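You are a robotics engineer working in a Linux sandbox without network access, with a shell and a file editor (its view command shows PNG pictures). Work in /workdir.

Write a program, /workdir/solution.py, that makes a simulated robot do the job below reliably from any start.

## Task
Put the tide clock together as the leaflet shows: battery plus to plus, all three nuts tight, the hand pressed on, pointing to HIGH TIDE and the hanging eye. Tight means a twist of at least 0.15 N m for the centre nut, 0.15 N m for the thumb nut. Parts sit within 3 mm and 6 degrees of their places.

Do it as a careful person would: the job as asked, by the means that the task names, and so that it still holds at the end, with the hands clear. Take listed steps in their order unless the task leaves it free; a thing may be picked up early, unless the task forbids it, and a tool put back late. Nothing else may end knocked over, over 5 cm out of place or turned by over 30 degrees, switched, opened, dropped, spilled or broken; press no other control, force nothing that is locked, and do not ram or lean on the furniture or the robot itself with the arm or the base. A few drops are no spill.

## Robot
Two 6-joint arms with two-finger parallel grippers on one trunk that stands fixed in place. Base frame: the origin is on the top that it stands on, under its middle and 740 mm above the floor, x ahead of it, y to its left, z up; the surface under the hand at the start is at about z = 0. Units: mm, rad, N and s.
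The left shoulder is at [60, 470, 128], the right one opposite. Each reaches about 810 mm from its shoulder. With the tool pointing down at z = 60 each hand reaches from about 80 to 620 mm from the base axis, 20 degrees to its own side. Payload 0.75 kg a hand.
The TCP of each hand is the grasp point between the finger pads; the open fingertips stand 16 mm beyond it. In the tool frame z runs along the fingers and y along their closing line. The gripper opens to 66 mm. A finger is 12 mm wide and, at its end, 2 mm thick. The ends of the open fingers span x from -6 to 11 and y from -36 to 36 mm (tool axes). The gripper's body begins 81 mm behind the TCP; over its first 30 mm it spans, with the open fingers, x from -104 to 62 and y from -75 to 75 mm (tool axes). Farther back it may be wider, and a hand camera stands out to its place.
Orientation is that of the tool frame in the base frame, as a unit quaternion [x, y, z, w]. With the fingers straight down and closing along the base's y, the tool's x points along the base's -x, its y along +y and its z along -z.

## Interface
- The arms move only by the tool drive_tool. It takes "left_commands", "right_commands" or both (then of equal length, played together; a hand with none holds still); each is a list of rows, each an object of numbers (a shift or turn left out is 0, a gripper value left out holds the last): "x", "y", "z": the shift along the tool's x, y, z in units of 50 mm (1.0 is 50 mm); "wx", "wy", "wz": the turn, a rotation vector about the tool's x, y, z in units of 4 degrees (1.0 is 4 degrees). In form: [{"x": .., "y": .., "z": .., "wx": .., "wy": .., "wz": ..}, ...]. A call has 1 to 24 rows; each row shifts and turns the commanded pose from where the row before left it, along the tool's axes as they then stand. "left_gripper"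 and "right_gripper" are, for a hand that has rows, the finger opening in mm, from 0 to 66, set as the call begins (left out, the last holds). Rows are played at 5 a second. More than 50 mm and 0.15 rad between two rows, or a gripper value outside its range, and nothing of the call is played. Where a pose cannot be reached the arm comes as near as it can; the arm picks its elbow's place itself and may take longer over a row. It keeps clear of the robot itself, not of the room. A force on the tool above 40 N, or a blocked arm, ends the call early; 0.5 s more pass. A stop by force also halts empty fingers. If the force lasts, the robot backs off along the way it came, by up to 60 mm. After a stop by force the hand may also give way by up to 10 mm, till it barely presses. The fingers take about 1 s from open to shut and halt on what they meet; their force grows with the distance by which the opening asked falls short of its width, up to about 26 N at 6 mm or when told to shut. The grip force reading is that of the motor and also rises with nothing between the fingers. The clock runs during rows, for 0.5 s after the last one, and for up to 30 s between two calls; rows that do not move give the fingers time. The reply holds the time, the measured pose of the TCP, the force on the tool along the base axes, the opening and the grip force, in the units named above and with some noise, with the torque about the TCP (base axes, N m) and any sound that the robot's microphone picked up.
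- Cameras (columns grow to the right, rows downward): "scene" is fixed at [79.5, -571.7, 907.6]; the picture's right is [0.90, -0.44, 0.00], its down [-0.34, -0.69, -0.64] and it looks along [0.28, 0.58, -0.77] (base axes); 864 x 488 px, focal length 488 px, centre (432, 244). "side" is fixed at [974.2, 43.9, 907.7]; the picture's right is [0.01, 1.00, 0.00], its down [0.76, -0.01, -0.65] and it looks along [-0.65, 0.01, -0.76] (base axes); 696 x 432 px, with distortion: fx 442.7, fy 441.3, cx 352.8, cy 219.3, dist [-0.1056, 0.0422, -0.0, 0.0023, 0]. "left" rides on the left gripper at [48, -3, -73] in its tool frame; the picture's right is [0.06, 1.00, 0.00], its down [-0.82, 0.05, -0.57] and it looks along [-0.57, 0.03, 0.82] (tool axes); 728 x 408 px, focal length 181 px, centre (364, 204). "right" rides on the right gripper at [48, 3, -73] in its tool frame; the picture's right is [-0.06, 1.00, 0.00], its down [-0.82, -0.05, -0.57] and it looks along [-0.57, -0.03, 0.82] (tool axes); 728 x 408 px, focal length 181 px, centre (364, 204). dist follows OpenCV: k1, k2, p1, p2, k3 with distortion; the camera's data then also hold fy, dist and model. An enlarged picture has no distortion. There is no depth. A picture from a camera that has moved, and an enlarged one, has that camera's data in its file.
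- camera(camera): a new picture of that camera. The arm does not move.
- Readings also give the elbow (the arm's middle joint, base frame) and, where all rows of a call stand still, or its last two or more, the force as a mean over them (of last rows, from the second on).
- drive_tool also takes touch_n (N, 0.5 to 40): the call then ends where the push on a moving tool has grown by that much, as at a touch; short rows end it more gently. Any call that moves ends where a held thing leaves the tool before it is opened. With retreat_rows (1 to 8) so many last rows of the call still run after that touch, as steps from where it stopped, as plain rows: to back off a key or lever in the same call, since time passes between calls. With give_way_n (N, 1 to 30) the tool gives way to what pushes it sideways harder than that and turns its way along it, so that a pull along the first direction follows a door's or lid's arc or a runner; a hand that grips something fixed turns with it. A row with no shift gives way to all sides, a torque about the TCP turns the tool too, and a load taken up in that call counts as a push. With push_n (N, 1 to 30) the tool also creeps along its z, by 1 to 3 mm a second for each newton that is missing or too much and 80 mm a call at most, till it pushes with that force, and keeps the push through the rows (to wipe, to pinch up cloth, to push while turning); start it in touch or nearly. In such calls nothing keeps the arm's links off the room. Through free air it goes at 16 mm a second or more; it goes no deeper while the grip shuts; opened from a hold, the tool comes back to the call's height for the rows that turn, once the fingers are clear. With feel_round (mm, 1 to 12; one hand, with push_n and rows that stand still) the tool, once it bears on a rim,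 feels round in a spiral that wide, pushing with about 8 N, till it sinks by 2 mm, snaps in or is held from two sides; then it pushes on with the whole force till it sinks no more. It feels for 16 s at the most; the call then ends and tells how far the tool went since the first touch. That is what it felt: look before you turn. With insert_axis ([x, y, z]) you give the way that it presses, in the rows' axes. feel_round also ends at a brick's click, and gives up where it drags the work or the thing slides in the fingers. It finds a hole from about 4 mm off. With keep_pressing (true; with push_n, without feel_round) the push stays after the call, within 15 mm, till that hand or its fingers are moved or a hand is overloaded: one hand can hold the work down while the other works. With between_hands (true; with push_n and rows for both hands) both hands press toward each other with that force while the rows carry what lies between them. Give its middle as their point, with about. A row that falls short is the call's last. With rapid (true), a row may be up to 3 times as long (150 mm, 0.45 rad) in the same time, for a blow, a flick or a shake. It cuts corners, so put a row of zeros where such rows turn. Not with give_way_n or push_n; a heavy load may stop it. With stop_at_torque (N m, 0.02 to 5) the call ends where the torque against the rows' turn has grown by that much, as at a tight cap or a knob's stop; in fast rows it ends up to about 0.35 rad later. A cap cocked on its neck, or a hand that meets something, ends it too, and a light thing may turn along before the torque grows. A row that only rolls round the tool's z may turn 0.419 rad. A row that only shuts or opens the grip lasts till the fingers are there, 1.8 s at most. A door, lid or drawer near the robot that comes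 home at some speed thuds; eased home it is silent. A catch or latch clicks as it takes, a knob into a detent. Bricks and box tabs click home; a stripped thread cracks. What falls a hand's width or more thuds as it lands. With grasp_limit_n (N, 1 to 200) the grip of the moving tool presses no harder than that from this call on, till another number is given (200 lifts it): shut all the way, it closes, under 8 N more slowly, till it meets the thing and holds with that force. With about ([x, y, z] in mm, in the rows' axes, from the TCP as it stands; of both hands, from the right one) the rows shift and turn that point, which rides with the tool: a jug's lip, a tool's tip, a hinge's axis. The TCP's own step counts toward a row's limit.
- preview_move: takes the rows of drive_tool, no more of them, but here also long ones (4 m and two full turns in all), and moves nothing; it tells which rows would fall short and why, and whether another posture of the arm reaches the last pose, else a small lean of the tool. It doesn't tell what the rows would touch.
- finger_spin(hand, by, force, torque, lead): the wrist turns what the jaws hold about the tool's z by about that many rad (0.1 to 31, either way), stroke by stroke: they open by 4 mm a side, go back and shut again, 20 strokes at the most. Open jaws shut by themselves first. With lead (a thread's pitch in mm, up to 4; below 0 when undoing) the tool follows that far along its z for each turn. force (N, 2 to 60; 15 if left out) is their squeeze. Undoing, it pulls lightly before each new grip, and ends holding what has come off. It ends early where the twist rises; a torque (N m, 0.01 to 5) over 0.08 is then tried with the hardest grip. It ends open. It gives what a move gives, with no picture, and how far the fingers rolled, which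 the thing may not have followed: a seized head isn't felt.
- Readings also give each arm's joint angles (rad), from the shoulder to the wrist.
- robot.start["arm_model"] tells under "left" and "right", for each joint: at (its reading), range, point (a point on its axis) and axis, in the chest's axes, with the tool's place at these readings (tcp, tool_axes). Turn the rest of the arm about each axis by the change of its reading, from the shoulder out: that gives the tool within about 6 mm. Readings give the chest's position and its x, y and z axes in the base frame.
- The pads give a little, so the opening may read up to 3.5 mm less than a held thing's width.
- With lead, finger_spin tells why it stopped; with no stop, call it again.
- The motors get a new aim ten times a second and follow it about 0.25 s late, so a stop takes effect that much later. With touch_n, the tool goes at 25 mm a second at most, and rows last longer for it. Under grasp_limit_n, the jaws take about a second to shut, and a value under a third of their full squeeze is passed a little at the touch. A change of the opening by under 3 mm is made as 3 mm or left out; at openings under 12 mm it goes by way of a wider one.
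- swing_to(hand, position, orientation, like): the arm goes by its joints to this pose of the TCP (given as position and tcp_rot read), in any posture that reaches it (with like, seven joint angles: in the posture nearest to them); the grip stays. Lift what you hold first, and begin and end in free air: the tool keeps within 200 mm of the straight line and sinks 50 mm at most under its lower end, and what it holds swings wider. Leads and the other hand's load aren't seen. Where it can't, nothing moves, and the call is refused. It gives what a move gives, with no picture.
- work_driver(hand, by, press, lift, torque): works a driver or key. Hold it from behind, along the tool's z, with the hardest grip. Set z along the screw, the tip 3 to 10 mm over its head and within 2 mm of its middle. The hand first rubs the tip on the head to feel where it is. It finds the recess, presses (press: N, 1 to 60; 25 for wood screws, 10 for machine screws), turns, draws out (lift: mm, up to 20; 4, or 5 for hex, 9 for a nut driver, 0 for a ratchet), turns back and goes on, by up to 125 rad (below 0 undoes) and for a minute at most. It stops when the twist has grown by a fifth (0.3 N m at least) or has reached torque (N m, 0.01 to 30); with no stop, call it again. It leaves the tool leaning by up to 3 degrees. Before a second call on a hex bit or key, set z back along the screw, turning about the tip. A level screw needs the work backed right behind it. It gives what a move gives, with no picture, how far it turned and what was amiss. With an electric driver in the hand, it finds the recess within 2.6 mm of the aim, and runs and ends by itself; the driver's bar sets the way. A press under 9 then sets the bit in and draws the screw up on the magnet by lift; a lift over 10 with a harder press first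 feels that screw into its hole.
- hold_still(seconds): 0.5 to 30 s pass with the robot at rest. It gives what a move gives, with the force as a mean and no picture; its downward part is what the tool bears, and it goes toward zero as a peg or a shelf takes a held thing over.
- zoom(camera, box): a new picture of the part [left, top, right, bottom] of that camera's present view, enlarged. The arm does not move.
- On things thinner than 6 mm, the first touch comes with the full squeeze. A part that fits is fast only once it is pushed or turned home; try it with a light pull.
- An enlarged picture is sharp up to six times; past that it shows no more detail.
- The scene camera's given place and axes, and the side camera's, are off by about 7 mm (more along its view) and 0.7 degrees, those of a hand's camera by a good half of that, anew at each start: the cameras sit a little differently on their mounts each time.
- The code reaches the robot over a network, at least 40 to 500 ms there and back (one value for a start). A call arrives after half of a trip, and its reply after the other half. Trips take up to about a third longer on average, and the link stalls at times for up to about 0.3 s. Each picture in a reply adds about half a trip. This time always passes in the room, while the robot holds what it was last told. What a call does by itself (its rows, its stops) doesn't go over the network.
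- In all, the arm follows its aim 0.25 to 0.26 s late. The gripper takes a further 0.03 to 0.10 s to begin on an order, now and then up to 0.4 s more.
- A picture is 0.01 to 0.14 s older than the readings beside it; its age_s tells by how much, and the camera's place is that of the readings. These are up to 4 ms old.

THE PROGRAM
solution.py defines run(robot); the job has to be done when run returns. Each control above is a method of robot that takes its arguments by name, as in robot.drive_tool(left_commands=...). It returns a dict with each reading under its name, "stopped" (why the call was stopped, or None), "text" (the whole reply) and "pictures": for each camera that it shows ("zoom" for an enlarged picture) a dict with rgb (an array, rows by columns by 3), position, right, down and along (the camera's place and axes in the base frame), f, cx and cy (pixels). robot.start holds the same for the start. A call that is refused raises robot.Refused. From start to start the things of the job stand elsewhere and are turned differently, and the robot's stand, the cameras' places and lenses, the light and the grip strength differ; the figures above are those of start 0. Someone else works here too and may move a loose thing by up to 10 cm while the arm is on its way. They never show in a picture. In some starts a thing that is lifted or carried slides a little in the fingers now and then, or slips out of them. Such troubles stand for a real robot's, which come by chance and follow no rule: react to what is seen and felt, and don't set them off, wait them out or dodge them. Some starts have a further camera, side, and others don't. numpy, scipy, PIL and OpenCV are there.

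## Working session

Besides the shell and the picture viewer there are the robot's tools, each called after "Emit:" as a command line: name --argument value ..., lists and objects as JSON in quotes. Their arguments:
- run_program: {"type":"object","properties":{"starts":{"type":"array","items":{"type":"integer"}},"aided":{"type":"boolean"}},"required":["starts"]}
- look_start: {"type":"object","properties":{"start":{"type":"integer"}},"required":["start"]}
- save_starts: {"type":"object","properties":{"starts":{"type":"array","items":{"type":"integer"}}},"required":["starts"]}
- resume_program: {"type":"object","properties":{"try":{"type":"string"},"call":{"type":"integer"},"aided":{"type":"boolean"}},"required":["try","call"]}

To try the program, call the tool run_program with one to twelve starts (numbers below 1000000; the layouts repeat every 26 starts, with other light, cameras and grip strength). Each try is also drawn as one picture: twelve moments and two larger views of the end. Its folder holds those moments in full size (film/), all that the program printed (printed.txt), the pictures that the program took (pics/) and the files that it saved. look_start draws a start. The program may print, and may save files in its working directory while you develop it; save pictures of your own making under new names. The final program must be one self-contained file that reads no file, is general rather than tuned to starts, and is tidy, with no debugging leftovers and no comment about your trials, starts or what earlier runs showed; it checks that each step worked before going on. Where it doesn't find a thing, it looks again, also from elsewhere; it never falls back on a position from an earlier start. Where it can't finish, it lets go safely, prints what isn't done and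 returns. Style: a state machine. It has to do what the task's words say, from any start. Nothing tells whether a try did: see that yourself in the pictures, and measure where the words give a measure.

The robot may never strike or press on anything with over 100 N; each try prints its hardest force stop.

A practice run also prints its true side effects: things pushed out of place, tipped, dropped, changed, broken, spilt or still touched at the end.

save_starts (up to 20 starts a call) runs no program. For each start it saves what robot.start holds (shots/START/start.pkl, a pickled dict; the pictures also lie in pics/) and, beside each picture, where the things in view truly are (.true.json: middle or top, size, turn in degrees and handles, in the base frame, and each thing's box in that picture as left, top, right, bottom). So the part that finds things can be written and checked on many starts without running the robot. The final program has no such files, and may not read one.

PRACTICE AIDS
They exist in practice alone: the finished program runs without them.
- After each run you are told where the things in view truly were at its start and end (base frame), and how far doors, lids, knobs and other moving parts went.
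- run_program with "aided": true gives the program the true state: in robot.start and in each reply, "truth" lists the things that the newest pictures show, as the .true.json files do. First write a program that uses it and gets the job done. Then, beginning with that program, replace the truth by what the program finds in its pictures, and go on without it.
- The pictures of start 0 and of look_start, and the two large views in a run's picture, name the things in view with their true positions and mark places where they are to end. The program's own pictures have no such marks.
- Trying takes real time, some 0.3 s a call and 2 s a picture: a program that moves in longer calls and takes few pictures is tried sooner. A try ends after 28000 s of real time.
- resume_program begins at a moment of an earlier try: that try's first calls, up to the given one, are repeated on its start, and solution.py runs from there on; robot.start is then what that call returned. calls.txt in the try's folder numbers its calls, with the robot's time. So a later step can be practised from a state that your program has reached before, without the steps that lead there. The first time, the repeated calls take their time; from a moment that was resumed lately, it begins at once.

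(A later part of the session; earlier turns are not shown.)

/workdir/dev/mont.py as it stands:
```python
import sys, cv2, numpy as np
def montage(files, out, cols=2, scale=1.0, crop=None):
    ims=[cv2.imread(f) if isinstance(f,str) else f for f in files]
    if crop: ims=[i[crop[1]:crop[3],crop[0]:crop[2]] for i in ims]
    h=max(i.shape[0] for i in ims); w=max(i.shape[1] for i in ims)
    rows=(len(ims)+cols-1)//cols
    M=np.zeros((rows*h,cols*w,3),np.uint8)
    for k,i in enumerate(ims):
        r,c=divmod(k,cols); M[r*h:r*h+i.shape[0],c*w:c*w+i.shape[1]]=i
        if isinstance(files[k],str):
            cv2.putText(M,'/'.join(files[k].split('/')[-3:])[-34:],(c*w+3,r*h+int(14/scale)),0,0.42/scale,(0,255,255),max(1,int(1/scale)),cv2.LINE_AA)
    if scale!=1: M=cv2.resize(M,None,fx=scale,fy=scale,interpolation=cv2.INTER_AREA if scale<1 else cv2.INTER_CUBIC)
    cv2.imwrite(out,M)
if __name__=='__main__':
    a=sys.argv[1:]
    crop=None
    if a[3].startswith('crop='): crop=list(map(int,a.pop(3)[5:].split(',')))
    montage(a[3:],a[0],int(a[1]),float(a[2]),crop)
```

```bash
cd /workdir; cat src/e_arm.py; cat dev/harness.py dev/hooks.py
```

```text
# -------------------------------------------------------------------- arms

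CAMERA_MOUNT = {"left": pose(turn([-0.48981, -0.46165, 1.4598]), [47.6, -2.85, -73]),
                "right": pose(turn([-0.46949, -0.49722, 1.57475]), [47.6, 2.85, -73])}
CAMERA_F, CAMERA_SIZE = 181.0, np.array([728, 408])
ERROR_SIZES = np.r_[10, 3, 2, 0.005, 0.012, 0.012,       # the arm's foot
                    0.008, 0.04, 0.04, 0.04,             # zeros of the elbow and wrist joints
                    5, 5, 5, 0.006, 0.006, 0.006]        # the camera on its mount
ROW_NAMES, ROW_UNITS = ("x", "y", "z", "wx", "wy", "wz"), np.repeat([50, 4 * DEG], 3)
OPEN, HOVER, RUN_UP = 66, 50, 22
FINGERTIPS = np.array([(3.4, -10, 16), (3.4, 10, 16)])
WIND_UP = np.array([0.015, -0.07, -0.035, 0.035, 0.06, 0.025])      # takes every joint past its slack
LIFT = np.array([0, -0.036, -0.016, 0, 0.009, 0])                   # how the joints lag on the way up
CREEP = np.array([0, 0, 0, 0, 0.003, 0])                            # and in a slow descent


def above(T, height):
    """A tool pose raised within the plane of its fingers."""
    return shift(*height * unit(Z - T[2, 1] * T[:3, 1])) @ T


class Trouble(Exception):
    """A step did not work out; the state machine decides how to go on."""


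class Arm:
    """One arm with its camera. Poses are true ones: the readings, corrected by calibration."""

    def __init__(self, robot, side, obstacles):
        self.robot, self.side, self.obstacles = robot, side, obstacles
        self.other, self.held, self.adrift, self.parked = None, None, True, False
        self.set_errors(0 * ERROR_SIZES)
        self.note(robot.start)
        self.aim, self.trail, self.tare, self.heard_snap = self.q, np.zeros(6), 0.0, False
        self.home, self.gains = pointing_down(SHOULDER[side] + (260, 0, 110)), np.ones(3)
        self.offset_sums = 0.01 * np.eye(6, 7)

    # ---- where it is

    def set_errors(self, errors):
        foot = shift(*SHOULDER[self.side])
        self.errors = errors
        self.base = nudge(foot, errors[:6]) @ inv(foot)
        self.zeros = np.r_[0, 0, errors[6:10]]
        self.mount = nudge(np.eye(4), errors[10:]) @ CAMERA_MOUNT[self.side]

    def tool_at(self, q):
        return self.base @ forward(self.side, q + self.zeros)

    @property
    def tool(self):
        return self.tool_at(self.q)

    def joints_for(self, T):
        q = inverse(self.side, inv(self.base) @ T)
        return q - self.zeros if q is not None and within_limits(q - self.zeros) else None

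    def note(self, reply):
        """Take the readings; the tool's pose sharpens the coarser joint angles."""
        def read(name):
            return np.array(reply[f"{self.side}_{name}"], float)

        q = np.delete(read("joint angles"), 2) * JOINT_SIGNS[self.side]
        T = forward(self.side, q)
        weights = np.repeat([0.04, 2.5], 3)
        miss = np.r_[read("position") - T[:3, 3],
                     rotvec(Rotation.from_quat(read("tcp_rot")).as_matrix() @ T[:3, :3].T)]
        J = jacobian(self.side, q, T[:3, 3]) * weights[:, None]
        self.q = q + np.linalg.solve(J.T @ J + np.eye(6), J.T @ (miss * weights))
        self.opening, self.force, self.torque = float(read("grip_width")), read("wrist_force"), read("moment")

    def call(self, control, **arguments):
        try:
            reply = getattr(self.robot, control)(**arguments)
        except self.robot.Refused as refusal:
            raise Trouble(f"{control} was refused: {refusal}")
        self.heard_snap |= "snap" in str(reply.get("heard"))
        if f"{self.side}_position" in reply:
            for arm in (self, self.other):
                arm.note(reply)
                if reply["stopped"]:
                    arm.aim, arm.adrift = arm.q, True
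        return reply

    # ---- keeping clear

    def clearance(self, T, opening, ignore=(), load=None):
        """The least room in mm around the gripper, the forearm and the load."""
        q = self.joints_for(T)
        if q is None:
            return -np.inf
        points, room = gripper_points(round(opening))
        elbow, wrist = (F[:3, 3] for F in link_frames(self.side, q)[1:3])
        points = np.r_[apply(T, points), np.linspace(elbow, wrist, 9)]
        room = np.r_[room, np.full(9, 45)]
        if load is not None:
            points, room = np.r_[points, apply(T, load)], np.r_[room, np.zeros(len(load))]
        least = (points[:, 2] - room).min()
        for thing in self.obstacles:
            if thing.T is not None and thing not in ignore:
                near = norm(points - thing.T[:3, 3], axis=1) < thing.extent + room + 40
                if near.any():
                    gaps = thing.shape.distance(apply(inv(thing.T), points[near]))
                    least = min(least, (gaps - room[near]).min())
        return least

    def steps(self, a, b, mm, angle):
        """Joint positions from a to b, so close that no step exceeds mm or angle."""
        count = 1
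        while True:
            path = np.linspace(a, b, count + 1)
            poses = [forward(self.side, q) for q in path]
            moves = np.array([between(A, B) for A, B in zip(poses, poses[1:])])
            excess = max(norm(moves[:, :3], axis=1).max() / mm, norm(moves[:, 3:], axis=1).max() / angle,
                         np.abs(b - a).max() / count / (2 * angle))
            if excess <= 1:
                return list(path[1:])
            count = max(count + 1, int(count * excess))

    def raised(self, T, height):
        """Joint angles for a pose higher up, drawn in toward the shoulder if need be."""
        inward = unit((SHOULDER[self.side] - T[:3, 3]) * [1, 1, 0])
        tries = (self.joints_for(shift(*pull * inward) @ above(T, height)) for pull in range(0, 130, 3))
        return next((q for q in tries if q is not None), None)

    def detours(self, T):
        """Ways to T, as lists of joint positions to pass: straight, over the top, then round.

        Far out, the shoulder can't lift a load till the forearm is up and the hand hangs straight.
        """
        if self.held and self.q[1] > max(self.reach(T)[1] + 0.2, 0.7):
            yield [np.r_[self.q[:2], 0.42, 0, np.pi - 0.42 - self.q[1], self.q[5]]]
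        yield []
        tops = [[self.raised(shift(z=max(z - P[2, 3], 0)) @ P, 0) for P in (self.tool, T)] for z in (140, 220)]
        yield from ([q for q in top if q is not None] for top in tops)
        home = self.reach(self.home)
        for a, b in (top for top in tops if all(q is not None for q in top)):
            tucked_a, tucked_b = (np.r_[q[0], home[1:5], q[5]] for q in (a, b))
            for vias in ([np.r_[a[:5], b[5]]], [np.r_[b[:5], a[5]]], [tucked_a, tucked_b],
                         [home], [tucked_a, home], [home, tucked_b]):
                yield [a, *vias, b]

    def route(self, T):
        """Waypoints to T that keep clear of everything; only near its ends may the way be narrow."""
        load = apply(self.held.in_hand, self.held.shape.hull[::6]) if self.held else None

        def room(tool):
            return self.clearance(tool, self.opening, load=load)

        def spare(tool):
            return room(tool) - min(24, *(gap + 0.15 * norm((tool - end)[:2, 3]) for end, gap in ends))

        goal = self.joints_for(T)
        if goal is None:
            return None
        here = np.clip(self.q, JOINT_LOW + 1e-3, JOINT_HIGH - 1e-3)
        ends = [(end, room(end)) for end in (self.tool_at(here), T)]
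        for slack in (2, 7):
            for vias in self.detours(T):
                stops = [here, *vias, goal]
                path = (q for a, b in zip(stops, stops[1:]) for q in self.steps(a, b, 25, 0.25))
                if all(spare(self.tool_at(q)) > -slack for q in path):
                    return stops[1:]
        return None

    # ---- moving

    def drive(self, aims, opening=None):
        """Command these joint positions, one per row. Returns why it stopped, if it did."""
        poses = [forward(self.side, q) for q in (self.aim, *aims)]
        rows = [dict(zip(ROW_NAMES, (between(A, B) / ROW_UNITS).tolist())) for A, B in zip(poses, poses[1:])]
        options = {} if opening is None else {f"{self.side}_gripper": float(opening)}
        for first in range(0, len(rows), 24):
            reply = self.call("drive_tool", **{f"{self.side}_commands": rows[first:first + 24]}, **options)
            stopped = reply["stopped"] or ("out of reach" if "out of reach" in reply["text"] else None)
            if stopped:
                self.aim, self.adrift = self.q, True
                return stopped
        self.aim = aims[-1]

    def move(self, aims):
        if stopped := self.drive(aims):
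            raise Trouble(f"the {self.side} arm was stopped: {stopped}")

    def swing(self, q):
        """A move by the joints, after which the commanded pose is known for sure."""
        T = forward(self.side, q)
        reply = self.call("swing_to", hand=self.side, position=T[:3, 3].tolist(),
                          orientation=Rotation.from_matrix(T[:3, :3]).as_quat().tolist(),
                          like=np.insert(q * JOINT_SIGNS[self.side], 2, 0).tolist())
        if reply["stopped"]:
            raise Trouble(f"the {self.side} arm was stopped: {reply['stopped']}")
        self.aim, self.adrift = q, False

    def travel(self, T, rest=2):
        """Go through free air to T and rest there for so many rows; the other arm makes room."""
        if T is not self.home:
            self.other.park()
        route, self.parked = self.route(T), False
        if route is None:
            raise Trouble(f"the {self.side} arm has no free way to {T[:3, 3].round()}")
        path = [q + LIFT for a, b in zip([self.q, *route], route) for q in self.steps(a, b, 42, 0.13)]
        if self.adrift:
            self.swing(path[0])
        self.move(self.steps(self.aim, path[0], 42, 0.13) + path[1:] + path[-1:] * rest)

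    def hover(self, T, height):
        top = self.raised(T, height)
        self.travel(T if top is None else self.tool_at(top), rest=4)

    def park(self):
        if not self.parked or self.tool[2, 3] < self.home[2, 3] - 60:
            self.travel(self.home, rest=0)
            self.parked = True

    def reach(self, T):
        q = self.joints_for(T)
        if q is None:
            raise Trouble(f"the {self.side} arm can't reach {T[:3, 3].round()}")
        return q

    def with_wrist_at(self, T, angle, centre):
        """Pose T turned about its z through one of its points till the wrist stands at an angle."""
        q = inverse(self.side, inv(self.base) @ T)
        if q is None:
            raise Trouble(f"the {self.side} arm can't reach {T[:3, 3].round()}")
        return T @ shift(*centre) @ spin(Z, angle + self.zeros[5] - q[5]) @ shift(*-centre)

    def rise(self, height, rest=2):
        """Draw straight back, the way the fingers came."""
        start, path = self.tool, [self.aim]
        for stage in np.linspace(0, height, int(height / 14) + 2):
            if (q := self.raised(start, stage)) is not None:
                path += self.steps(path[-1], q + self.trail + LIFT, 42, 0.13)
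        self.move(path[1:] + path[-1:] * rest)
        if self.tool[2, 3] < above(start, height)[2, 3] - 25:
            raise Trouble(f"the {self.side} hand doesn't come free")

    def column(self, T, heights):
        """Commands that bring the tool down through these heights over T.

        Far out the shoulder would have to turn back on the way, and would stick:
        there it stays as it is, and the other joints make up for it.
        """
        goal, aims = self.reach(T), []
        for height in heights:
            q = self.raised(T, height)
            backward = np.sign(height) * max(np.sign(height) * (q[1] - goal[1]), 0)
            J = jacobian(self.side, q, forward(self.side, q)[:3, 3]) * np.repeat([1, 200], 3)[:, None]
            others = np.linalg.lstsq(np.delete(J, 1, axis=1), J[:, 1] * backward, rcond=None)[0]
            aims.append(q + np.insert(others, 1, -backward) + self.trail)
        return aims

    def descend(self, T):
        """Come down onto T so that every joint arrives from the same side each time."""
        path = self.column(T, (RUN_UP, RUN_UP / 2, 0, 0, 0))
        wound = path[0] + WIND_UP
        stops = [self.aim, self.q + LIFT, path[0] + LIFT, wound]
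        run_in = [q for a, b, mm in zip(stops, stops[1:], (42, 20, 42)) for q in self.steps(a, b, mm, 0.13)]
        self.move([*run_in, *np.linspace(wound, path[0], 4)[:-1], *path])

    def miss(self, T, points=FINGERTIPS):
        """How far points of the tool are from where pose T has them: sideways, and up or down."""
        gaps = apply(self.tool, points) - apply(T, points)
        return np.array([norm(gaps[:, :2], axis=1).max(), abs(gaps[:, 2].mean())])

    @property
    def push(self):
        return self.force[2] - self.tare

    def lower(self, T, tolerance, points=FINGERTIPS):
        """Bring the tool to T. The joints stick, so a miss is mended by coming down anew."""
        self.heard_snap = False
        if self.miss(T).max() > 25:
            self.trail = np.zeros(6)
            self.descend(above(T, 20))
            self.trail, self.tare = self.aim - self.q, self.force[2]
        for i in range(10):
            self.descend(T)
            if self.push > 12:
                raise Trouble(f"the {self.side} hand met something")
            if np.all(self.miss(T, points) < np.multiply(tolerance, 1 + max(i - 2, 0) / 6)):
                break
            self.trail = self.trail + np.clip(self.reach(T) - self.q, -0.03, 0.03) / min(1.3 + i / 2, 2.5)

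    def sink(self, T):
        """Go on straight down to T and a little beyond, in stages, till the tool is held up."""
        start = self.tool[2, 3] - T[2, 3]
        heights = np.linspace(start, -6, int(max(start, 0) / 6) + 3)
        aims = self.column(above(T, start), heights - start)
        for height, q in zip(heights[1:], aims[1:] + (self.aim - aims[0] + CREEP)):
            stopped = self.drive([q] * 3)
            if stopped or self.push > 5 or self.tool[2, 3] - T[2, 3] > height + 6:
                break

    def bear(self, force):
        """Lean on what the tool stands on with so many N, or till it snaps in."""
        for _ in range(8):
            missing = min((10 if self.heard_snap else force) - self.push, 8)
            rates = jacobian(self.side, self.q, apply(forward(self.side, self.q), 12 * Z))[2] / 1000
            aim = self.aim - missing * rates / JOINT_STIFFNESS
            if missing < 2 or self.drive([(self.aim + aim) / 2] + [aim] * 3):
                break

    def withdraw(self):
        """Ease off, open the fingers a little, draw them back, and open them wide."""
        if self.tool[2, 3] < 120:
            self.drive(self.steps(self.aim, self.q + self.trail, 10, 0.1))
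            self.grip(min(self.opening + 11, OPEN))
            self.rise(HOVER + 10)
        if self.opening < OPEN - 3:
            self.grip(OPEN)

    def let_go(self):
        self.held.T, self.held = self.tool @ self.held.in_hand, None
        self.withdraw()

    def set_down(self):
        """Lower the load, if there is one, onto whatever is under it."""
        if self.held:
            self.sink(above(self.tool, -self.held.lowest(self.tool @ self.held.in_hand)))
            self.let_go()

    def roll(self, angle, opening=None, step=0.4):
        """Set the fingers, then turn the wrist alone; above 0 is clockwise, seen from above."""
        aims = np.linspace(self.aim, self.aim + angle * np.eye(6)[5], int(abs(angle) / step) + 2)
        return self.drive(list(aims), opening)

    def twist(self, angle, axle):
        """Turn the tool slowly clockwise about the z of a frame that rides on it."""
        A = self.tool_at(self.aim) @ axle
        turns = np.linspace(0, -angle, int(abs(angle) / 0.13) + 2)[1:]
        aims = [self.reach(A @ spin(Z, a) @ inv(axle)) for a in turns]
        self.move(aims + aims[-1:] * 3)

    def grip(self, opening, rows=1):
        self.drive([self.aim] * rows, opening)

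    # ---- looking

    def picture(self, box):
        low = np.clip(np.round(box[:2]), 0, CAMERA_SIZE - 40)
        high = np.clip(np.round(box[2:]), low + 40, CAMERA_SIZE)
        reply = self.call("zoom", camera=self.side, box=[int(edge) for edge in (*low, *high)])
        view = View(reply["pictures"]["zoom"])
        view.q, view.arm, view.fingers = self.joints_in(view), self, finger_shape(self.opening)
        return self.place(view)

    def joints_in(self, view):
        """The joints as they stood for a picture; they may have crept since they were read.

        The camera's given place tells, but for a fixed offset in the tool's frame and one in the base's.
        """
        given = view.T @ inv(CAMERA_MOUNT[self.side])
        rates = np.c_[given[:3, :3], np.eye(3)]
        self.offset_sums += rates.T @ np.c_[rates, (given - forward(self.side, self.q))[:3, 3]]
        offset = rates @ np.linalg.solve(self.offset_sums[:, :6], self.offset_sums[:, 6])
        q = inverse(self.side, shift(*-offset) @ given)
        return self.q if q is None else q

    def place(self, view):
        """Give a picture its colours and its camera's pose, by the present calibration."""
        view.develop(self.gains)
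        view.tool = self.tool_at(view.q)
        view.T = view.tool @ self.mount
        view.screens = [(view.fingers, view.tool, 1.0 if self.errors.any() else 8.0)]
        return view

    def look(self, points, margin):
        """An enlarged picture of these points and so many mm around them."""
        c = apply(inv(self.tool @ self.mount), np.atleast_2d(points))
        depth = np.maximum(c[:, 2:], 30)
        low = (CAMERA_F * (c[:, :2] - margin) / depth).min(0)
        high = (CAMERA_F * (c[:, :2] + margin) / depth).max(0)
        middle, half = (low + high + CAMERA_SIZE) / 2, np.maximum((high - low) / 2, CAMERA_SIZE / 12)
        return self.picture(np.r_[middle - half, middle + half])

    def vantage(self, point, distance, yaw, lean=0.0, aside=0.0):
        """The tool pose from which the camera sees a point clear of the fingers."""
        T = pointing_down(0 * Z, yaw, lean)
        return shift(*(point - apply(T, self.mount[:3, 3] + distance * unit(np.array([-0.22, aside, 1]))))) @ T


# ======================= dev harness =======================
import pickle as _pk,os as _os,time as _time,json as _json,sys as _sys,traceback as _tb,io as _io
np.set_printoptions(precision=2,suppress=True,linewidth=220);cv2.setNumThreads(1)
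Shape.traced=[];Shape.loose=();Shape.__getstate__=lambda s:{**s.__dict__,"traced":[]}
_out=None;_H={}
def log(*a): print(f"[{_H['r'].n} {_H['r'].t:.0f}]",*a,file=_out)
D6=np.array([1,1,1,1/DEG,1/DEG,1/DEG])
def P(T): return None if T is None else np.r_[T[:3,3],yaw_of(T)/DEG,tilt_of(T)/DEG]
class _R:
    def __init__(s,r): s.r=r;s.start=r.start;s.Refused=r.Refused;s.n=0;s.t=0;s.truth=[];s.last=r.start
    def __getattr__(s,n):
        def f(**k):
            s.n+=1;r=getattr(s.r,n)(**k);s.t=r.get('t',s.t)
            if r.get('truth'): s.truth=r['truth']
            if 'left_position' in r: s.last=r
            ex={a:b for a,b in r.items() if not a.startswith(('left_','right_','chest')) and a not in('t','text','pictures','truth') and b and 'joints allow' not in a and 'stops so' not in a and not a.startswith('stopped in')}
            if ex and n!='zoom': log('   <',n,str(ex).replace('; the commanded pose is now the measured one','').replace('tool went since the first touch','went'))
            return r
        return f
def truth(name): return [[round(x) for x in (*t['centre'],t.get('yaw'))] for t in _H['r'].truth if name in t['name'] and 'board' not in t['name']]
def _overlay(view,items):
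    im=view.rgb[...,::-1].copy()
    for k,(shape,T) in enumerate(items):
        Q,_=shape.seen_from(apply(inv(T),view.T[:3,3]));Q=apply(T,Q)
        for u in view.project(Q[view.shows(Q)]): cv2.circle(im,(int(u[0]*16),int(u[1]*16)),9,[(0,255,0),(255,0,255)][k%2],-1,cv2.LINE_AA,4)
    return im
def snap(tag,views,items):
    _os.makedirs('o',exist_ok=True)
    for v in views: cv2.imwrite(f"o/{v.n:04d}_{tag.replace(' ','')}.jpg",_overlay(v,items),[1,92])
class _Pk(_pk.Pickler):
    def persistent_id(s,o):
        if isinstance(o,_R): return ('robot',)
        if isinstance(o,type) and globals().get(o.__name__) is o and o.__module__==Job.__module__: return ('class',o.__name__)
        if isinstance(o,State): return ('state',o.name)
        if isinstance(o,View): return ('view',{k:v for k,v in o.__dict__.items() if k not in('rgb','smooth')})
class _Up(_pk.Unpickler):
    def persistent_load(s,i):
        if i[0]=='robot': return _H.get('r')
        if i[0]=='class': return globals()[i[1]]
        if i[0]=='state': return State.__members__.get(i[1],State.CHECK)
        v=View.__new__(View);v.__dict__=i[1];v.rgb=cv2.imread(v.file)[...,::-1].copy();v.smooth=cv2.GaussianBlur(v.rgb.astype(np.float32),(0,0),.8);return v
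def dump(o,path):
    _os.makedirs(_os.path.dirname(path),exist_ok=True)
    with open(path,'wb') as f: _Pk(f).dump(o)
def undump(path): return _Up(open(path,'rb')).load()
def hook(owner,name,after=None,before=None):
    old=getattr(owner,name) if owner else globals()[name]
    def new(*a,**k):
        if before: before(*a,**k)
        r=old(*a,**k)
        if after: after(r,*a,**k)
        return r
    setattr(owner,name,new) if owner else globals().__setitem__(name,new)
def _pic(v,arm,box):
    v.n=_H['r'].n;_os.makedirs('v',exist_ok=True);v.file=_os.path.abspath(f'v/{v.n:04d}.png');cv2.imwrite(v.file,v.rgb[...,::-1]);_H['views']=_H.get('views',[])[-1:]+[v]
def refresh(job):
    b=job.bench;fresh=Job(_H['r']);f=fresh.bench
    for old,new in zip(b.things,f.things):
        keep={k:old.__dict__[k] for k in('T','in_hand','mounted','seat','fast','failed_grasps','as_taken','failed_twists','shape') if k in old.__dict__};old.__class__=new.__class__;old.__dict__={**old.__dict__,**new.__dict__,**keep}
    if not hasattr(b,'works'):
        b.movement,b.hand=b.parts[1],b.parts[4];b.works=make_works(b.movement,b.dial);b.things.append(b.works);b.clock_shape=back_shape()
        for p in(b.centre_nut,b.hand):
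            if p.mounted: b.unite(p)
    for a,f in((job,fresh),(b,fresh.bench),*zip(b.arms,fresh.bench.arms)):
        for k,v in f.__dict__.items(): a.__dict__.setdefault(k,v)
    if b.parts[0].mounted: b.set_mounted(b.parts[0],False);b.set_mounted(b.parts[0],True)
RESUME=None;STOP=lambda job:False;EXPERIMENT=None
def run(robot):
    global _out
    _out=open('out.txt','w',1);r=_H['r']=_R(robot);hook(Arm,'picture',_pic);hooks()
    if RESUME:
        job=undump(RESUME);r.n=int(_os.path.basename(RESUME).split('_')[0]);refresh(job)
        for a in job.bench.arms: q=a.q;a.note(robot.start);log('resume dq',(a.q-q)*1e3)
    else: job=Job(r)
    _H['job']=job
    try:
        if EXPERIMENT: EXPERIMENT(job)
        while job.state is not State.END:
            name=job.part.name.replace(' ','') if job.part else ''
            log('=====',job.state.name,name,f'cpu {_time.process_time():.0f}');dump(job,f'ck/{r.n}_{job.state.name}_{name}.pkl')
            if STOP(job): break
            job.step()
    except Exception:
        log(_tb.format_exc());print(_tb.format_exc()[-600:])
    print('calls',r.n,'t',round(r.t),job.state.name,job.part and job.part.name)
def hooks():
    J=lambda:_H['job']
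    hook(None,'fit_errors',lambda r,arm,f,S,*a: len(S)>=9 and not dump((arm.side,f,S,r,arm.errors),f'd/calib_{arm.side}.pkl') and log('calib',arm.side,P(r),arm.errors/ERROR_SIZES))
    hook(None,'candidates',lambda r,v,p,*a,**k: log('cand',p.name,[(round(float(m),2),apply(T,p.face).round().tolist()) for m,T in r[:3]]))
    def rel(b,p,T): s=b.nearest_seat(p,T);return between(b.back.T@pose(p=s[:3,3]),T@pose(s.T))*D6
    def insp(T,b,p,g):
        V=_H['views'];log('inspect',p.name,P(T),'marks',np.array(_H['marks'][-2:]),truth(p.name),*(('off',rel(b,p,T),truth('back')) if T is not None and len(p.seats) and b.offset(p,T)[0]<15 else ()));snap('insp'+p.name,V,[(p.shape,g if T is None else T)]);dump((V,p.name,g,T),f"d/{V[0].n}_insp.pkl")
    hook(None,'close_fit',lambda r,*a:_H.__setitem__('marks',_H.get('marks',[])[-5:]+[r[0]]))
    hook(Bench,'inspect',insp,lambda *a:_H.__setitem__('marks',[]))
    def gl(ok,b,arm,t,*a):
        V=_H['views'][-1:];f=fit(V,t.shape,t.T,spread(.1,.1),.5);log('glance',t.name,ok,round(f.share,2),f.count,*((apply(inv(b.back.T),t.T[:3,3]),truth(t.name),truth('dial'),truth('back')) if J().state.name=='SCREW' and t.is_nut else (between(_H['gT'],t.T)*D6,)));snap('gl'+t.name,V,[(t.shape,t.T)]);dump((V,t.name,_H['gT'],t.T),f"d/{V[0].n}_gl.pkl")
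    hook(Bench,'glance',gl,lambda b,arm,t,*a:_H.__setitem__('gT',t.T))
    def bs(ok,b,arm):
        V=_H['views'][-1:];t=b.back;f=fit(V,b.clock_shape,t.T,spread((1,1,.05),.003),2);log('stands',ok,round(f.share,2),f.count,between(_H['gT'],t.T)[:3],truth('back'));snap('stands',V,[(b.clock_shape,t.T)]);dump((V,t.name,_H['gT'],t.T),f"d/{V[0].n}_bs.pkl")
    hook(Bench,'watch_back',bs,lambda b,arm:_H.__setitem__('gT',b.back.T))
    def guard(nm):
        old=getattr(Job,nm)
        def new(j):
            try: return old(j)
            except Exception as e:
                if not isinstance(e,Trouble): log('BUG',_tb.format_exc())
                raise
        setattr(Job,nm,new)
    for s in State:
        if s is not State.END: guard(s.name.lower())
    def wl(ok,b,arm):
        V=_H['views'][-1:];p=arm.held;f=fit(V,p.shape,V[0].tool@p.in_hand,spread(.1,.1),.5);log('load',p.name,round(f.share,2),'change',between(_H['ih'],p.in_hand)*D6,'vs plan',between(np.eye(4),p.in_hand@J().plan.grasp.T)*D6,'w',arm.opening);snap('load'+p.name,V,[(p.shape,V[0].tool@p.in_hand)]);dump((V,p.name,_H['ih'],p.in_hand),f"d/{V[0].n}_load.pkl")
    hook(Bench,'watch_load',wl,lambda b,arm:_H.__setitem__('ih',arm.held.in_hand))
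    hook(Arm,'descend',lambda r,a,T,*x,**k: log('descend',a.side,between(T@shift(z=16),a.tool@shift(z=16))*D6,'F',a.force))
    hook(Job,'plan_pick',lambda r,j: log('plan',j.part.name,'relay' if j.plan.seat is None else 'direct',round(float(j.plan.cost),2),j.plan.arm.side,'lean',round(j.plan.grasp.lean/DEG),j.plan.opening,P(j.plan.place)))
    def off(a):
        p=a.held;b=J().bench;return ('off',rel(b,p,a.tool@p.in_hand)) if p and J().plan.seat is not None else ('tip',apply(inv(b.back.T)@a.tool,(0,0,16)))
    _H['off']=off
    for nm in('bear','roll','twist'): hook(Arm,nm,lambda r,a,*x,nm=nm,**k: log(nm,*[round(float(v),2) for v in x if np.isscalar(v)],*off(a),'F',a.force,'Mz',a.torque[2],'lag',round((a.aim-a.q)[5]*1e3),'w',a.opening,r or ''))
    hook(Arm,'sink',None,lambda a,T:log('  stage0',*off(a),a.force))
    hook(Arm,'grip',lambda r,a,o,*x,**k: log('grip',round(o),a.opening))
    hook(Arm,'drive',lambda r,a,*x,**k: _sys._getframe(2).f_code.co_name in('sink','bear') and log('  stage',_sys._getframe(2).f_code.co_name,*off(a),a.force))
    class T2(Trouble):
        def __init__(s,m): super().__init__(m[:90]);log('TROUBLE',m[:150])
    globals()['Trouble']=T2
```

```bash
cd /workdir; ls runs | tail -20; tail -150 runs/048_start211/out.txt | sed 's/  */ /g' | cut -c1-170
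```

```text
045_start161
045_start162
045_start163
045_start165
045_start166
045_start167
045_start174
047_start156
048_start200
048_start201
048_start202
048_start203
048_start204
048_start205
048_start206
048_start207
048_start208
048_start209
048_start210
048_start211
[518 1405] descend right [-0.4 0.42 -0.7 0.27 0.31 0.02] F [1.6 1.4 1.9]
[519 1407] grip 0 2.9
[521 1410] load rim 0.78 change [-1.57 -2.68 -0.48 -0.14 -0.18 3.26] vs plan [ 0.29 -0.63 -0.53 -1.57 -0.19 -2.86] w 2.9
[521 1410] ===== CARRY rim cpu 471
[524 1418] load rim 0.82 change [ 0.12 -0.15 -0.19 -0.23 -0.23 0.04] vs plan [ 0.21 -0.57 -0.61 -1.33 -0.09 -3.05] w 2.9
[525 1418] stands None 0.84 115 [-0.22 -0.27 -0.01] [[334, 136, 35, -97]]
[525 1418] ===== ALIGN rim cpu 473
[526 1421] X DROP rim ALIGN 1 11 at [-0.97 -5.83 68.79 0.53 3.11]
[528 1424] TROUBLE the right arm was stopped: the held thing left the tool
[528 1424] ===== RECOVER rim cpu 473
[530 1426] grip 11 11.0
[532 1431] grip 66 66.0
[532 1431] ===== LOCATE_BACK rim cpu 473
[538 1442] inspect back [335.49 137.19 0.25 -7.09 0. ] marks [0.43] [[334, 136, 35, -97]]
[538 1442] ===== CHOOSE rim cpu 492
[538 1442] ===== LOCATE rim cpu 492
[542 1467] inspect rim [334.13 133.82 40.25 173.62 0. ] marks [0.9] [[325, 134, 59, -96]] off [-0.93 -3.51 22. 0. 0. 0.71] [[334, 136, 35, -97]]
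[542 1467] ===== CHECK rim cpu 526
[542 1467] ===== PLAN_PICK rim cpu 526
[542 1467] plan rim direct 0.02 left lean 0 19.5 [335.49 137.19 18.25 172.91 0. ]
[542 1467] ===== PICK rim cpu 527
[544 1500] glance rim True 0.93 309 [ 0.16 0.07 -0.07 0. 0. 0.05]
[545 1502] grip 20 19.4
[546 1505] descend left [ 0.19 0.88 -0.55 -0.17 0.28 0.17] F [ 0.1 -0.8 2. ]
[547 1508] descend left [-0.38 0.27 -0.44 0.01 0.06 -0.22] F [ 0.3 -0.2 1.8]
[548 1510] grip 0 3.3
[550 1512] load rim 0.91 change [-0.66 -0.19 -0.83 -0.57 0.22 0.59] vs plan [ 0.35 0.1 0.04 -0.67 0.14 -0.5 ] w 3.3
[550 1512] ===== CARRY rim cpu 529
[552 1516] load rim 0.95 change [-0.07 -0.03 -0.05 -0.05 0.09 0.03] vs plan [ 0.36 0.1 0.01 -0.76 0.11 -0.53] w 3.3
[553 1516] stands None 0.74 333 [-0.49 -0.44 -0. ] [[334, 136, 35, -97]]
[553 1516] ===== ALIGN rim cpu 531
[554 1520] X DROP rim ALIGN 3 11 at [ 5.18 12.55 101.06 179.13 2.06]
[556 1523] TROUBLE the left arm was stopped: the held thing left the tool
[556 1523] ===== RECOVER rim cpu 531
[557 1525] grip 66 65.6
[557 1525] ===== LOCATE_BACK rim cpu 531
[562 1530] inspect back [335.24 137.09 -0.06 -7.32 0. ] marks [0.64] [[334, 136, 35, -97]]
[562 1530] ===== CHOOSE rim cpu 547
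[562 1530] ===== LOCATE rim cpu 547
[566 1552] inspect rim [343.38 140.5 33.45 167.75 16.58] marks [0.89] [[339, 142, 52, -101]] off [ 7.64 4.42 15.51 -7.6 14.74 -4.9 ] [[334, 136, 35, -97]]
[566 1552] ===== CHECK rim cpu 567
[566 1552] ===== PLAN_PICK rim cpu 567
[566 1552] plan rim direct 0.29 left lean 0 19.5 [335.24 137.09 17.94 172.68 0. ]
[566 1552] ===== PICK rim cpu 567
[568 1574] glance rim True 0.92 329 [-0.12 0.16 0.59 -0.03 -0.04 0.03]
[569 1576] grip 20 18.9
[570 1579] descend left [ 0.3 1.54 0.36 -0.37 0.6 -0.31] F [-0.1 -0.2 0.8]
[571 1582] descend left [0.83 0.1 1.04 0.42 0.06 0.23] F [ 0.9 -0.1 2.2]
[572 1584] grip 0 3.3
[574 1587] load rim 0.91 change [ 0.69 -0.99 -1.12 0.18 0.61 -1.5 ] vs plan [-0.83 0.02 -0.99 -0.74 -0.71 1.5 ] w 3.5
[574 1587] ===== CARRY rim cpu 569
[576 1591] load rim 0.93 change [ 0.08 -0.04 -0.1 -0.05 0.08 -0.1 ] vs plan [-0.81 -0.07 -0.97 -0.84 -0.74 1.6 ] w 3.5
[577 1591] stands None 0.78 276 [ 0.03 0.23 -0. ] [[334, 136, 35, -97]]
[577 1591] ===== ALIGN rim cpu 571
[578 1595] X DROP rim ALIGN 5 11 at [ 4.42 13.17 98.6 179.37 1.73]
[580 1598] TROUBLE the left arm was stopped: the held thing left the tool
[580 1598] ===== RECOVER rim cpu 571
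[581 1600] grip 66 66.0
[581 1600] ===== LOCATE_BACK rim cpu 571
[586 1605] inspect back [335.32 137.43 0.26 -7.39 0. ] marks [0.56] [[334, 136, 35, -97]]
[586 1605] ===== CHOOSE rim cpu 595
[586 1605] ===== LOCATE rim cpu 595
[590 1634] inspect rim [341.57 156.27 55.41 -6.3 16.42] marks [0.9] [[332, 151, 74, -97]]
[590 1634] ===== CHECK rim cpu 628
[590 1634] ===== PLAN_PICK rim cpu 628
[590 1634] plan rim direct 0.18 left lean 0 19.5 [335.32 137.43 18.26 -7.39 0. ]
[590 1634] ===== PICK rim cpu 628
[592 1667] glance rim True 0.94 408 [-0.18 -0.09 0.37 0.19 -0.03 0.1 ]
[593 1669] grip 20 19.1
[594 1672] descend left [ 0.85 -0.29 3.08 -0.43 0.43 0.31] F [ 0.9 -0.4 1.8]
[595 1675] descend left [-0.9 -1.66 -2.29 0.1 -0.07 -0.1 ] F [ 0.6 -0.9 0.7]
[596 1678] descend left [ 0.72 1.16 -0.52 0.22 -0.09 0.12] F [ 0.6 -0.7 2.7]
[597 1680] grip 0 2.9
[599 1683] load rim 0.95 change [-2.21 2.13 -1.6 -0.85 -0.02 4.03] vs plan [-0.46 0.17 0.34 0.25 -0.49 -3.82] w 2.9
[599 1683] ===== CARRY rim cpu 630
[600 1686] X DROP rim CARRY 2 7 at [-2.76 2.61 90.67 1.53 5.91]
[602 1689] TROUBLE the left arm was stopped: the held thing left the tool
[602 1689] ===== RECOVER rim cpu 630
[603 1691] grip 66 66.0
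[603 1691] ===== LOCATE_BACK rim cpu 630
[608 1697] inspect back [335.87 136.53 0.43 -7.98 0. ] marks [0.61] [[334, 135, 35, -98]]
[608 1697] ===== CHOOSE rim cpu 646
[608 1697] ===== LOCATE rim cpu 646
[612 1718] inspect rim [328.69 136.55 18.1 -2.22 0. ] marks [0.91] [[319, 136, 37, -92]] off [-7.12 -0.97 -0.32 0. 0. 5.76] [[334, 135, 35, -98]]
[612 1718] ===== CHECK rim cpu 670
[612 1718] ===== PLAN_PICK rim cpu 670
[612 1718] plan rim direct 0.03 left lean 0 19.5 [335.87 136.53 18.43 -7.98 0. ]
[612 1718] ===== PICK rim cpu 670
[614 1745] glance rim True 0.94 246 [ 0.1 0.08 0.01 0. 0. -0.01]
[615 1748] grip 20 19.1
[616 1751] descend left [ 1. 0.44 1.37 -0.31 0.57 0.17] F [0.5 0. 1.1]
[617 1754] descend left [ 0.47 0.88 -0.9 -0.11 -0.2 -0.18] F [0.8 0.6 3.7]
[618 1755] grip 0 3.3
[620 1758] load rim 0.92 change [-0.22 0.53 -0.67 0.57 -0.12 -0.55] vs plan [-0.63 -0.04 0.82 -0.86 0.52 0.88] w 3.3
[620 1758] ===== CARRY rim cpu 672
[622 1761] load rim 0.95 change [-0.09 0.04 -0.07 -0.02 0.04 -0.08] vs plan [-0.62 -0.04 0.94 -0.82 0.54 0.96] w 3.3
[623 1761] TROUBLE the back isn't as it was
[623 1761] ===== RECOVER rim cpu 674
[624 1765] ===== LOCATE_BACK rim cpu 674
[628 1772] inspect back [335.8 136.85 -0.23 -7.98 0. ] marks [0.62] [[334, 135, 35, -98]]
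[628 1772] ===== CARRY rim cpu 687
[630 1788] load rim 0.94 change [-0. 0.05 0.05 0.02 0. -0.03] vs plan [-0.63 -0.02 0.87 -0.84 0.55 0.99] w 3.3
[631 1788] TROUBLE the back isn't as it was
[631 1788] ===== RECOVER rim cpu 689
[632 1792] ===== LOCATE_BACK rim cpu 689
[636 1799] inspect back [336.07 136.73 -0.06 -8.02 0. ] marks [0.66] [[334, 135, 35, -98]]
[636 1799] ===== CARRY rim cpu 701
[638 1815] load rim 0.96 change [-0.03 0.02 -0.02 0.07 0.01 -0. ] vs plan [-0.63 -0.05 0.85 -0.88 0.6 0.99] w 3.3
[639 1815] TROUBLE the back isn't as it was
[639 1815] ===== RECOVER rim cpu 703
[640 1819] ===== LAY_DOWN rim cpu 703
[642 1824] descend left [ 1.1 1.17 3.23 -0.25 0.46 0.31] F [0.5 0.4 0.1]
[643 1827] descend left [ -0.66 1.41 -12.25 -0.02 -0.89 -0.09] F [-2.3 3.9 21.7]
[643 1827] TROUBLE the left hand met something
[643 1827] stage0 tip [25.44 42.13 66.42] [-2.3 3.9 21.7]
[646 1831] grip 14 14.3
[648 1835] grip 66 66.0
[648 1835] ===== CHOOSE rim cpu 703
[648 1835] ===== LOCATE movement cpu 703
[652 1840] inspect movement [336.42 136.66 20.87 -8.05 8.82] marks [0.79] [[332, 136, 47, -98]] off [ 0.36 -0.02 2.93 -0.33 -8.81 -0.03] [[335, 135, 35, -98]]
[652 1840] ===== CHECK movement cpu 712
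[652 1840] ===== LOCATE_BACK movement cpu 712
[656 1853] inspect back [336.77 136.51 0.14 -8.17 0. ] marks [0.76] [[335, 135, 35, -98]]
[656 1853] ===== CHOOSE movement cpu 720
[656 1853] ===== LOCATE movement cpu 720
[660 1866] inspect movement [336.56 136.6 21.01 -8. 8.86] marks [0.8] [[332, 136, 47, -98]] off [-0.23 0.06 2.87 -0.35 -8.86 0.18] [[335, 135, 35, -98]]
[660 1866] ===== CHECK movement cpu 728
[660 1866] ===== PLAN_PICK movement cpu 728
[660 1866] plan movement direct 0.28 left lean 0 37.9 [336.77 136.51 18.14 -8.17 0. ]
[660 1866] ===== PICK movement cpu 728
[662 1877] glance movement True 0.82 476 [-0.12 -0.13 -0.33 0.06 0.11 0.1 ]
[663 1879] grip 38 38.1
[664 1882] descend left [ 0.43 2.18 1.92 -0.4 0.45 0.19] F [ 0.3 -0.5 1.3]
[665 1885] descend left [ 0.5 -0.71 0.74 0.15 -0.12 -0.16] F [0.6 0.1 1.8]
[666 1887] grip 0 21.8
[668 1890] load movement 0.83 change [-0.03 0.37 0.23 0.98 0.52 -0.15] vs plan [-0.95 -0.13 -1.34 -1.11 0.65 0.33] w 21.8
[668 1890] ===== CARRY movement cpu 731
[670 1894] load movement 0.83 change [ 0.02 0. -0.02 -0.07 -0.04 -0.09] vs plan [-0.94 -0.07 -1.33 -1.04 0.61 0.42] w 21.8
[671 1894] stands None 0.68 40 [ 0.03 0.02 -0. ] [[335, 135, 35, -98]]
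[671 1894] ===== ALIGN movement cpu 734
[672 1900] descend left [ 0.12 2.48 1.95 -0.72 0.38 0.07] F [0.4 0.3 1. ]
[673 1903] descend left [ 1.21 -1.27 -4.24 0.42 -0.19 0.05] F [-2.9 2.3 7.7]
[674 1906] descend left [-0.03 -1.48 -6.38 0.53 -0.5 -0.15] F [-4.3 4.5 18.3]
[674 1906] TROUBLE the left hand met something
[674 1906] ===== RECOVER movement cpu 734
[675 1908] ===== LOCATE_BACK movement cpu 734
[679 1915] inspect back [336.94 136.41 0.11 -8.29 0. ] marks [0.68] [[335, 135, 35, -98]]
[679 1915] ===== CARRY movement cpu 750
[681 1934] TROUBLE the movement isn't to be seen in the fingers
[681 1934] ===== RECOVER movement cpu 752
```

```bash
cd /workdir; ls runs/048_start211/o | tail -40; python3 dev/mont.py tmp/m.png 3 0.7 runs/048_start211/o/06{10,12}_* runs/048_start211/o/0623_* runs/048_start211/o/06{26,28}_* runs/048_start211/o/06{50,52}_*  runs/048_start211/o/0671_*; tail -50 runs/048_start202/out.txt | sed 's/  */ /g' | cut -c1-170
```

```text
0553_stands.jpg
0560_inspback.jpg
0562_inspback.jpg
0564_insprim.jpg
0566_insprim.jpg
0568_glrim.jpg
0574_loadrim.jpg
0576_loadrim.jpg
0577_stands.jpg
0584_inspback.jpg
0586_inspback.jpg
0588_insprim.jpg
0590_insprim.jpg
0592_glrim.jpg
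0599_loadrim.jpg
0606_inspback.jpg
0608_inspback.jpg
0610_insprim.jpg
0612_insprim.jpg
0614_glrim.jpg
0620_loadrim.jpg
0622_loadrim.jpg
0626_inspback.jpg
0628_inspback.jpg
0630_loadrim.jpg
0634_inspback.jpg
0636_inspback.jpg
0638_loadrim.jpg
0650_inspmovement.jpg
0652_inspmovement.jpg
0654_inspback.jpg
0656_inspback.jpg
0658_inspmovement.jpg
0660_inspmovement.jpg
0662_glmovement.jpg
0668_loadmovement.jpg
0670_loadmovement.jpg
0671_stands.jpg
0677_inspback.jpg
0679_inspback.jpg
[563 1372] ===== LOCATE rim cpu 428
[568 1388] inspect rim [ 389.09 -127.23 8.26 149.27 0. ] marks [0.9] [[377, -140, 27, -122]]
[568 1388] ===== CHECK rim cpu 433
[568 1388] ===== PLAN_PICK rim cpu 433
[568 1388] plan rim direct 2.95 right lean 20 19.5 [342.61 119.9 18.3 177.29 0. ]
[568 1388] ===== PICK rim cpu 434
[570 1397] glance rim True 0.93 412 [-0.04 0.16 -0.08 0. 0. 0.01]
[571 1399] grip 20 19.2
[572 1401] descend right [ 2.6 0.45 0.47 0.01 0.5 -0.51] F [-0.2 0.9 1.5]
[573 1404] descend right [-0.69 0.09 -0.01 0.17 -0.24 0.52] F [0.6 0.3 2.2]
[574 1406] grip 0 3.6
[576 1408] load rim 0.84 change [ 0.95 2.62 -1.28 1.14 0.4 2.48] vs plan [-0.05 -0.08 -0.47 0.04 0.55 -3.26] w 3.6
[576 1408] ===== CARRY rim cpu 436
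[577 1412] X DROP rim CARRY 9 13 at [ -0.23 -5.46 101.49 179.79 0.08]
[579 1415] TROUBLE the right arm was stopped: the held thing left the tool
[579 1415] ===== RECOVER rim cpu 436
[580 1416] grip 66 65.6
[580 1416] ===== LOCATE_BACK rim cpu 437
[586 1428] inspect back [341.86 119.85 0.24 -2.69 0. ] marks [0.67] [[343, 108, 35, -94]]
[586 1428] ===== CHOOSE rim cpu 450
[586 1428] ===== LOCATE rim cpu 451
[590 1446] inspect rim [342.56 125.08 17.72 166.76 0. ] marks [0.89] [[336, 114, 37, -105]] off [ 0.45 5.25 -0.53 0. 0. -10.55] [[343, 108, 35, -94]]
[590 1446] ===== CHECK rim cpu 456
[590 1446] ===== PLAN_PICK rim cpu 456
[590 1446] plan rim direct 0.34 left lean 0 19.5 [341.86 119.85 18.24 177.31 0. ]
[590 1446] ===== PICK rim cpu 456
[592 1454] glance rim True 0.87 240 [-0.01 0.11 0.12 0. 0. 0.03]
[593 1456] grip 20 19.6
[594 1458] descend left [ 0.39 0.92 1.12 -0.11 0.22 0.11] F [ 1.9 -0.4 1.7]
[595 1461] descend left [ 1.28 0.7 0.75 0.08 0.12 -0.15] F [ 0.5 -0.8 1.6]
[596 1464] descend left [ 0.82 -0.1 -0.79 -0.13 -0.01 0.21] F [0.7 0. 1.4]
[597 1466] grip 0 3.4
[599 1468] load rim 0.97 change [ 1.63 -0.62 -0.61 -0.8 0.24 -1.3 ] vs plan [-0.94 -0.17 -1.34 -0.9 0.08 1.18] w 3.6
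[599 1468] ===== CARRY rim cpu 458
[601 1472] load rim 0.94 change [ 0.02 0.03 -0.09 0.07 0.1 -0.08] vs plan [-0.93 -0.21 -1.27 -0.9 -0.03 1.27] w 3.6
[602 1472] TROUBLE the back isn't as it was
[602 1472] ===== RECOVER rim cpu 459
[603 1475] ===== LOCATE_BACK rim cpu 459
[607 1481] inspect back [341.4 120.42 -0.22 -2.58 0. ] marks [0.67] [[343, 109, 35, -94]]
[607 1481] ===== CARRY rim cpu 471
[609 1496] load rim 0.94 change [ 0.02 -0.08 -0.13 -0.1 0.01 -0.03] vs plan [-0.93 -0.22 -1.21 -0.99 0.03 1.3 ] w 3.6
[610 1496] TROUBLE the back isn't as it was
[610 1496] ===== RECOVER rim cpu 473
[611 1499] ===== LOCATE_BACK rim cpu 473
[615 1506] inspect back [341.51 120.43 -0.23 -2.4 0. ] marks [0.64] [[343, 109, 35, -94]]
[615 1506] ===== CARRY rim cpu 485
[617 1520] load rim 0.93 change [ 0.05 -0.03 -0.2 -0.01 -0.07 -0.03] vs plan [-0.95 -0.2 -0.97 -0.95 0.09 1.33] w 3.6
[618 1520] TROUBLE the back isn't as it was
[618 1520] ===== RECOVER rim cpu 486
[619 1524] ===== LAY_DOWN rim cpu 499[ WARN:0@0.011] global loadsave.cpp:275 findDecoder imread_('runs/048_start211/o/0623_*'): can't open/read file: check file path/integrity
Traceback (most recent call last):
  File "/workdir/dev/mont.py", line 18, in <module>
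    montage(a[3:],a[0],int(a[1]),float(a[2]),crop)
    ~~~~~~~^^^^^^^^^^^^^^^^^^^^^^^^^^^^^^^^^^^^^^^
  File "/workdir/dev/mont.py", line 5, in montage
    h=max(i.shape[0] for i in ims); w=max(i.shape[1] for i in ims)
  File "/workdir/dev/mont.py", line 5, in <genexpr>
    h=max(i.shape[0] for i in ims); w=max(i.shape[1] for i in ims)
          ^^^^^^^
AttributeError: 'NoneType' object has no attribute 'shape'
```

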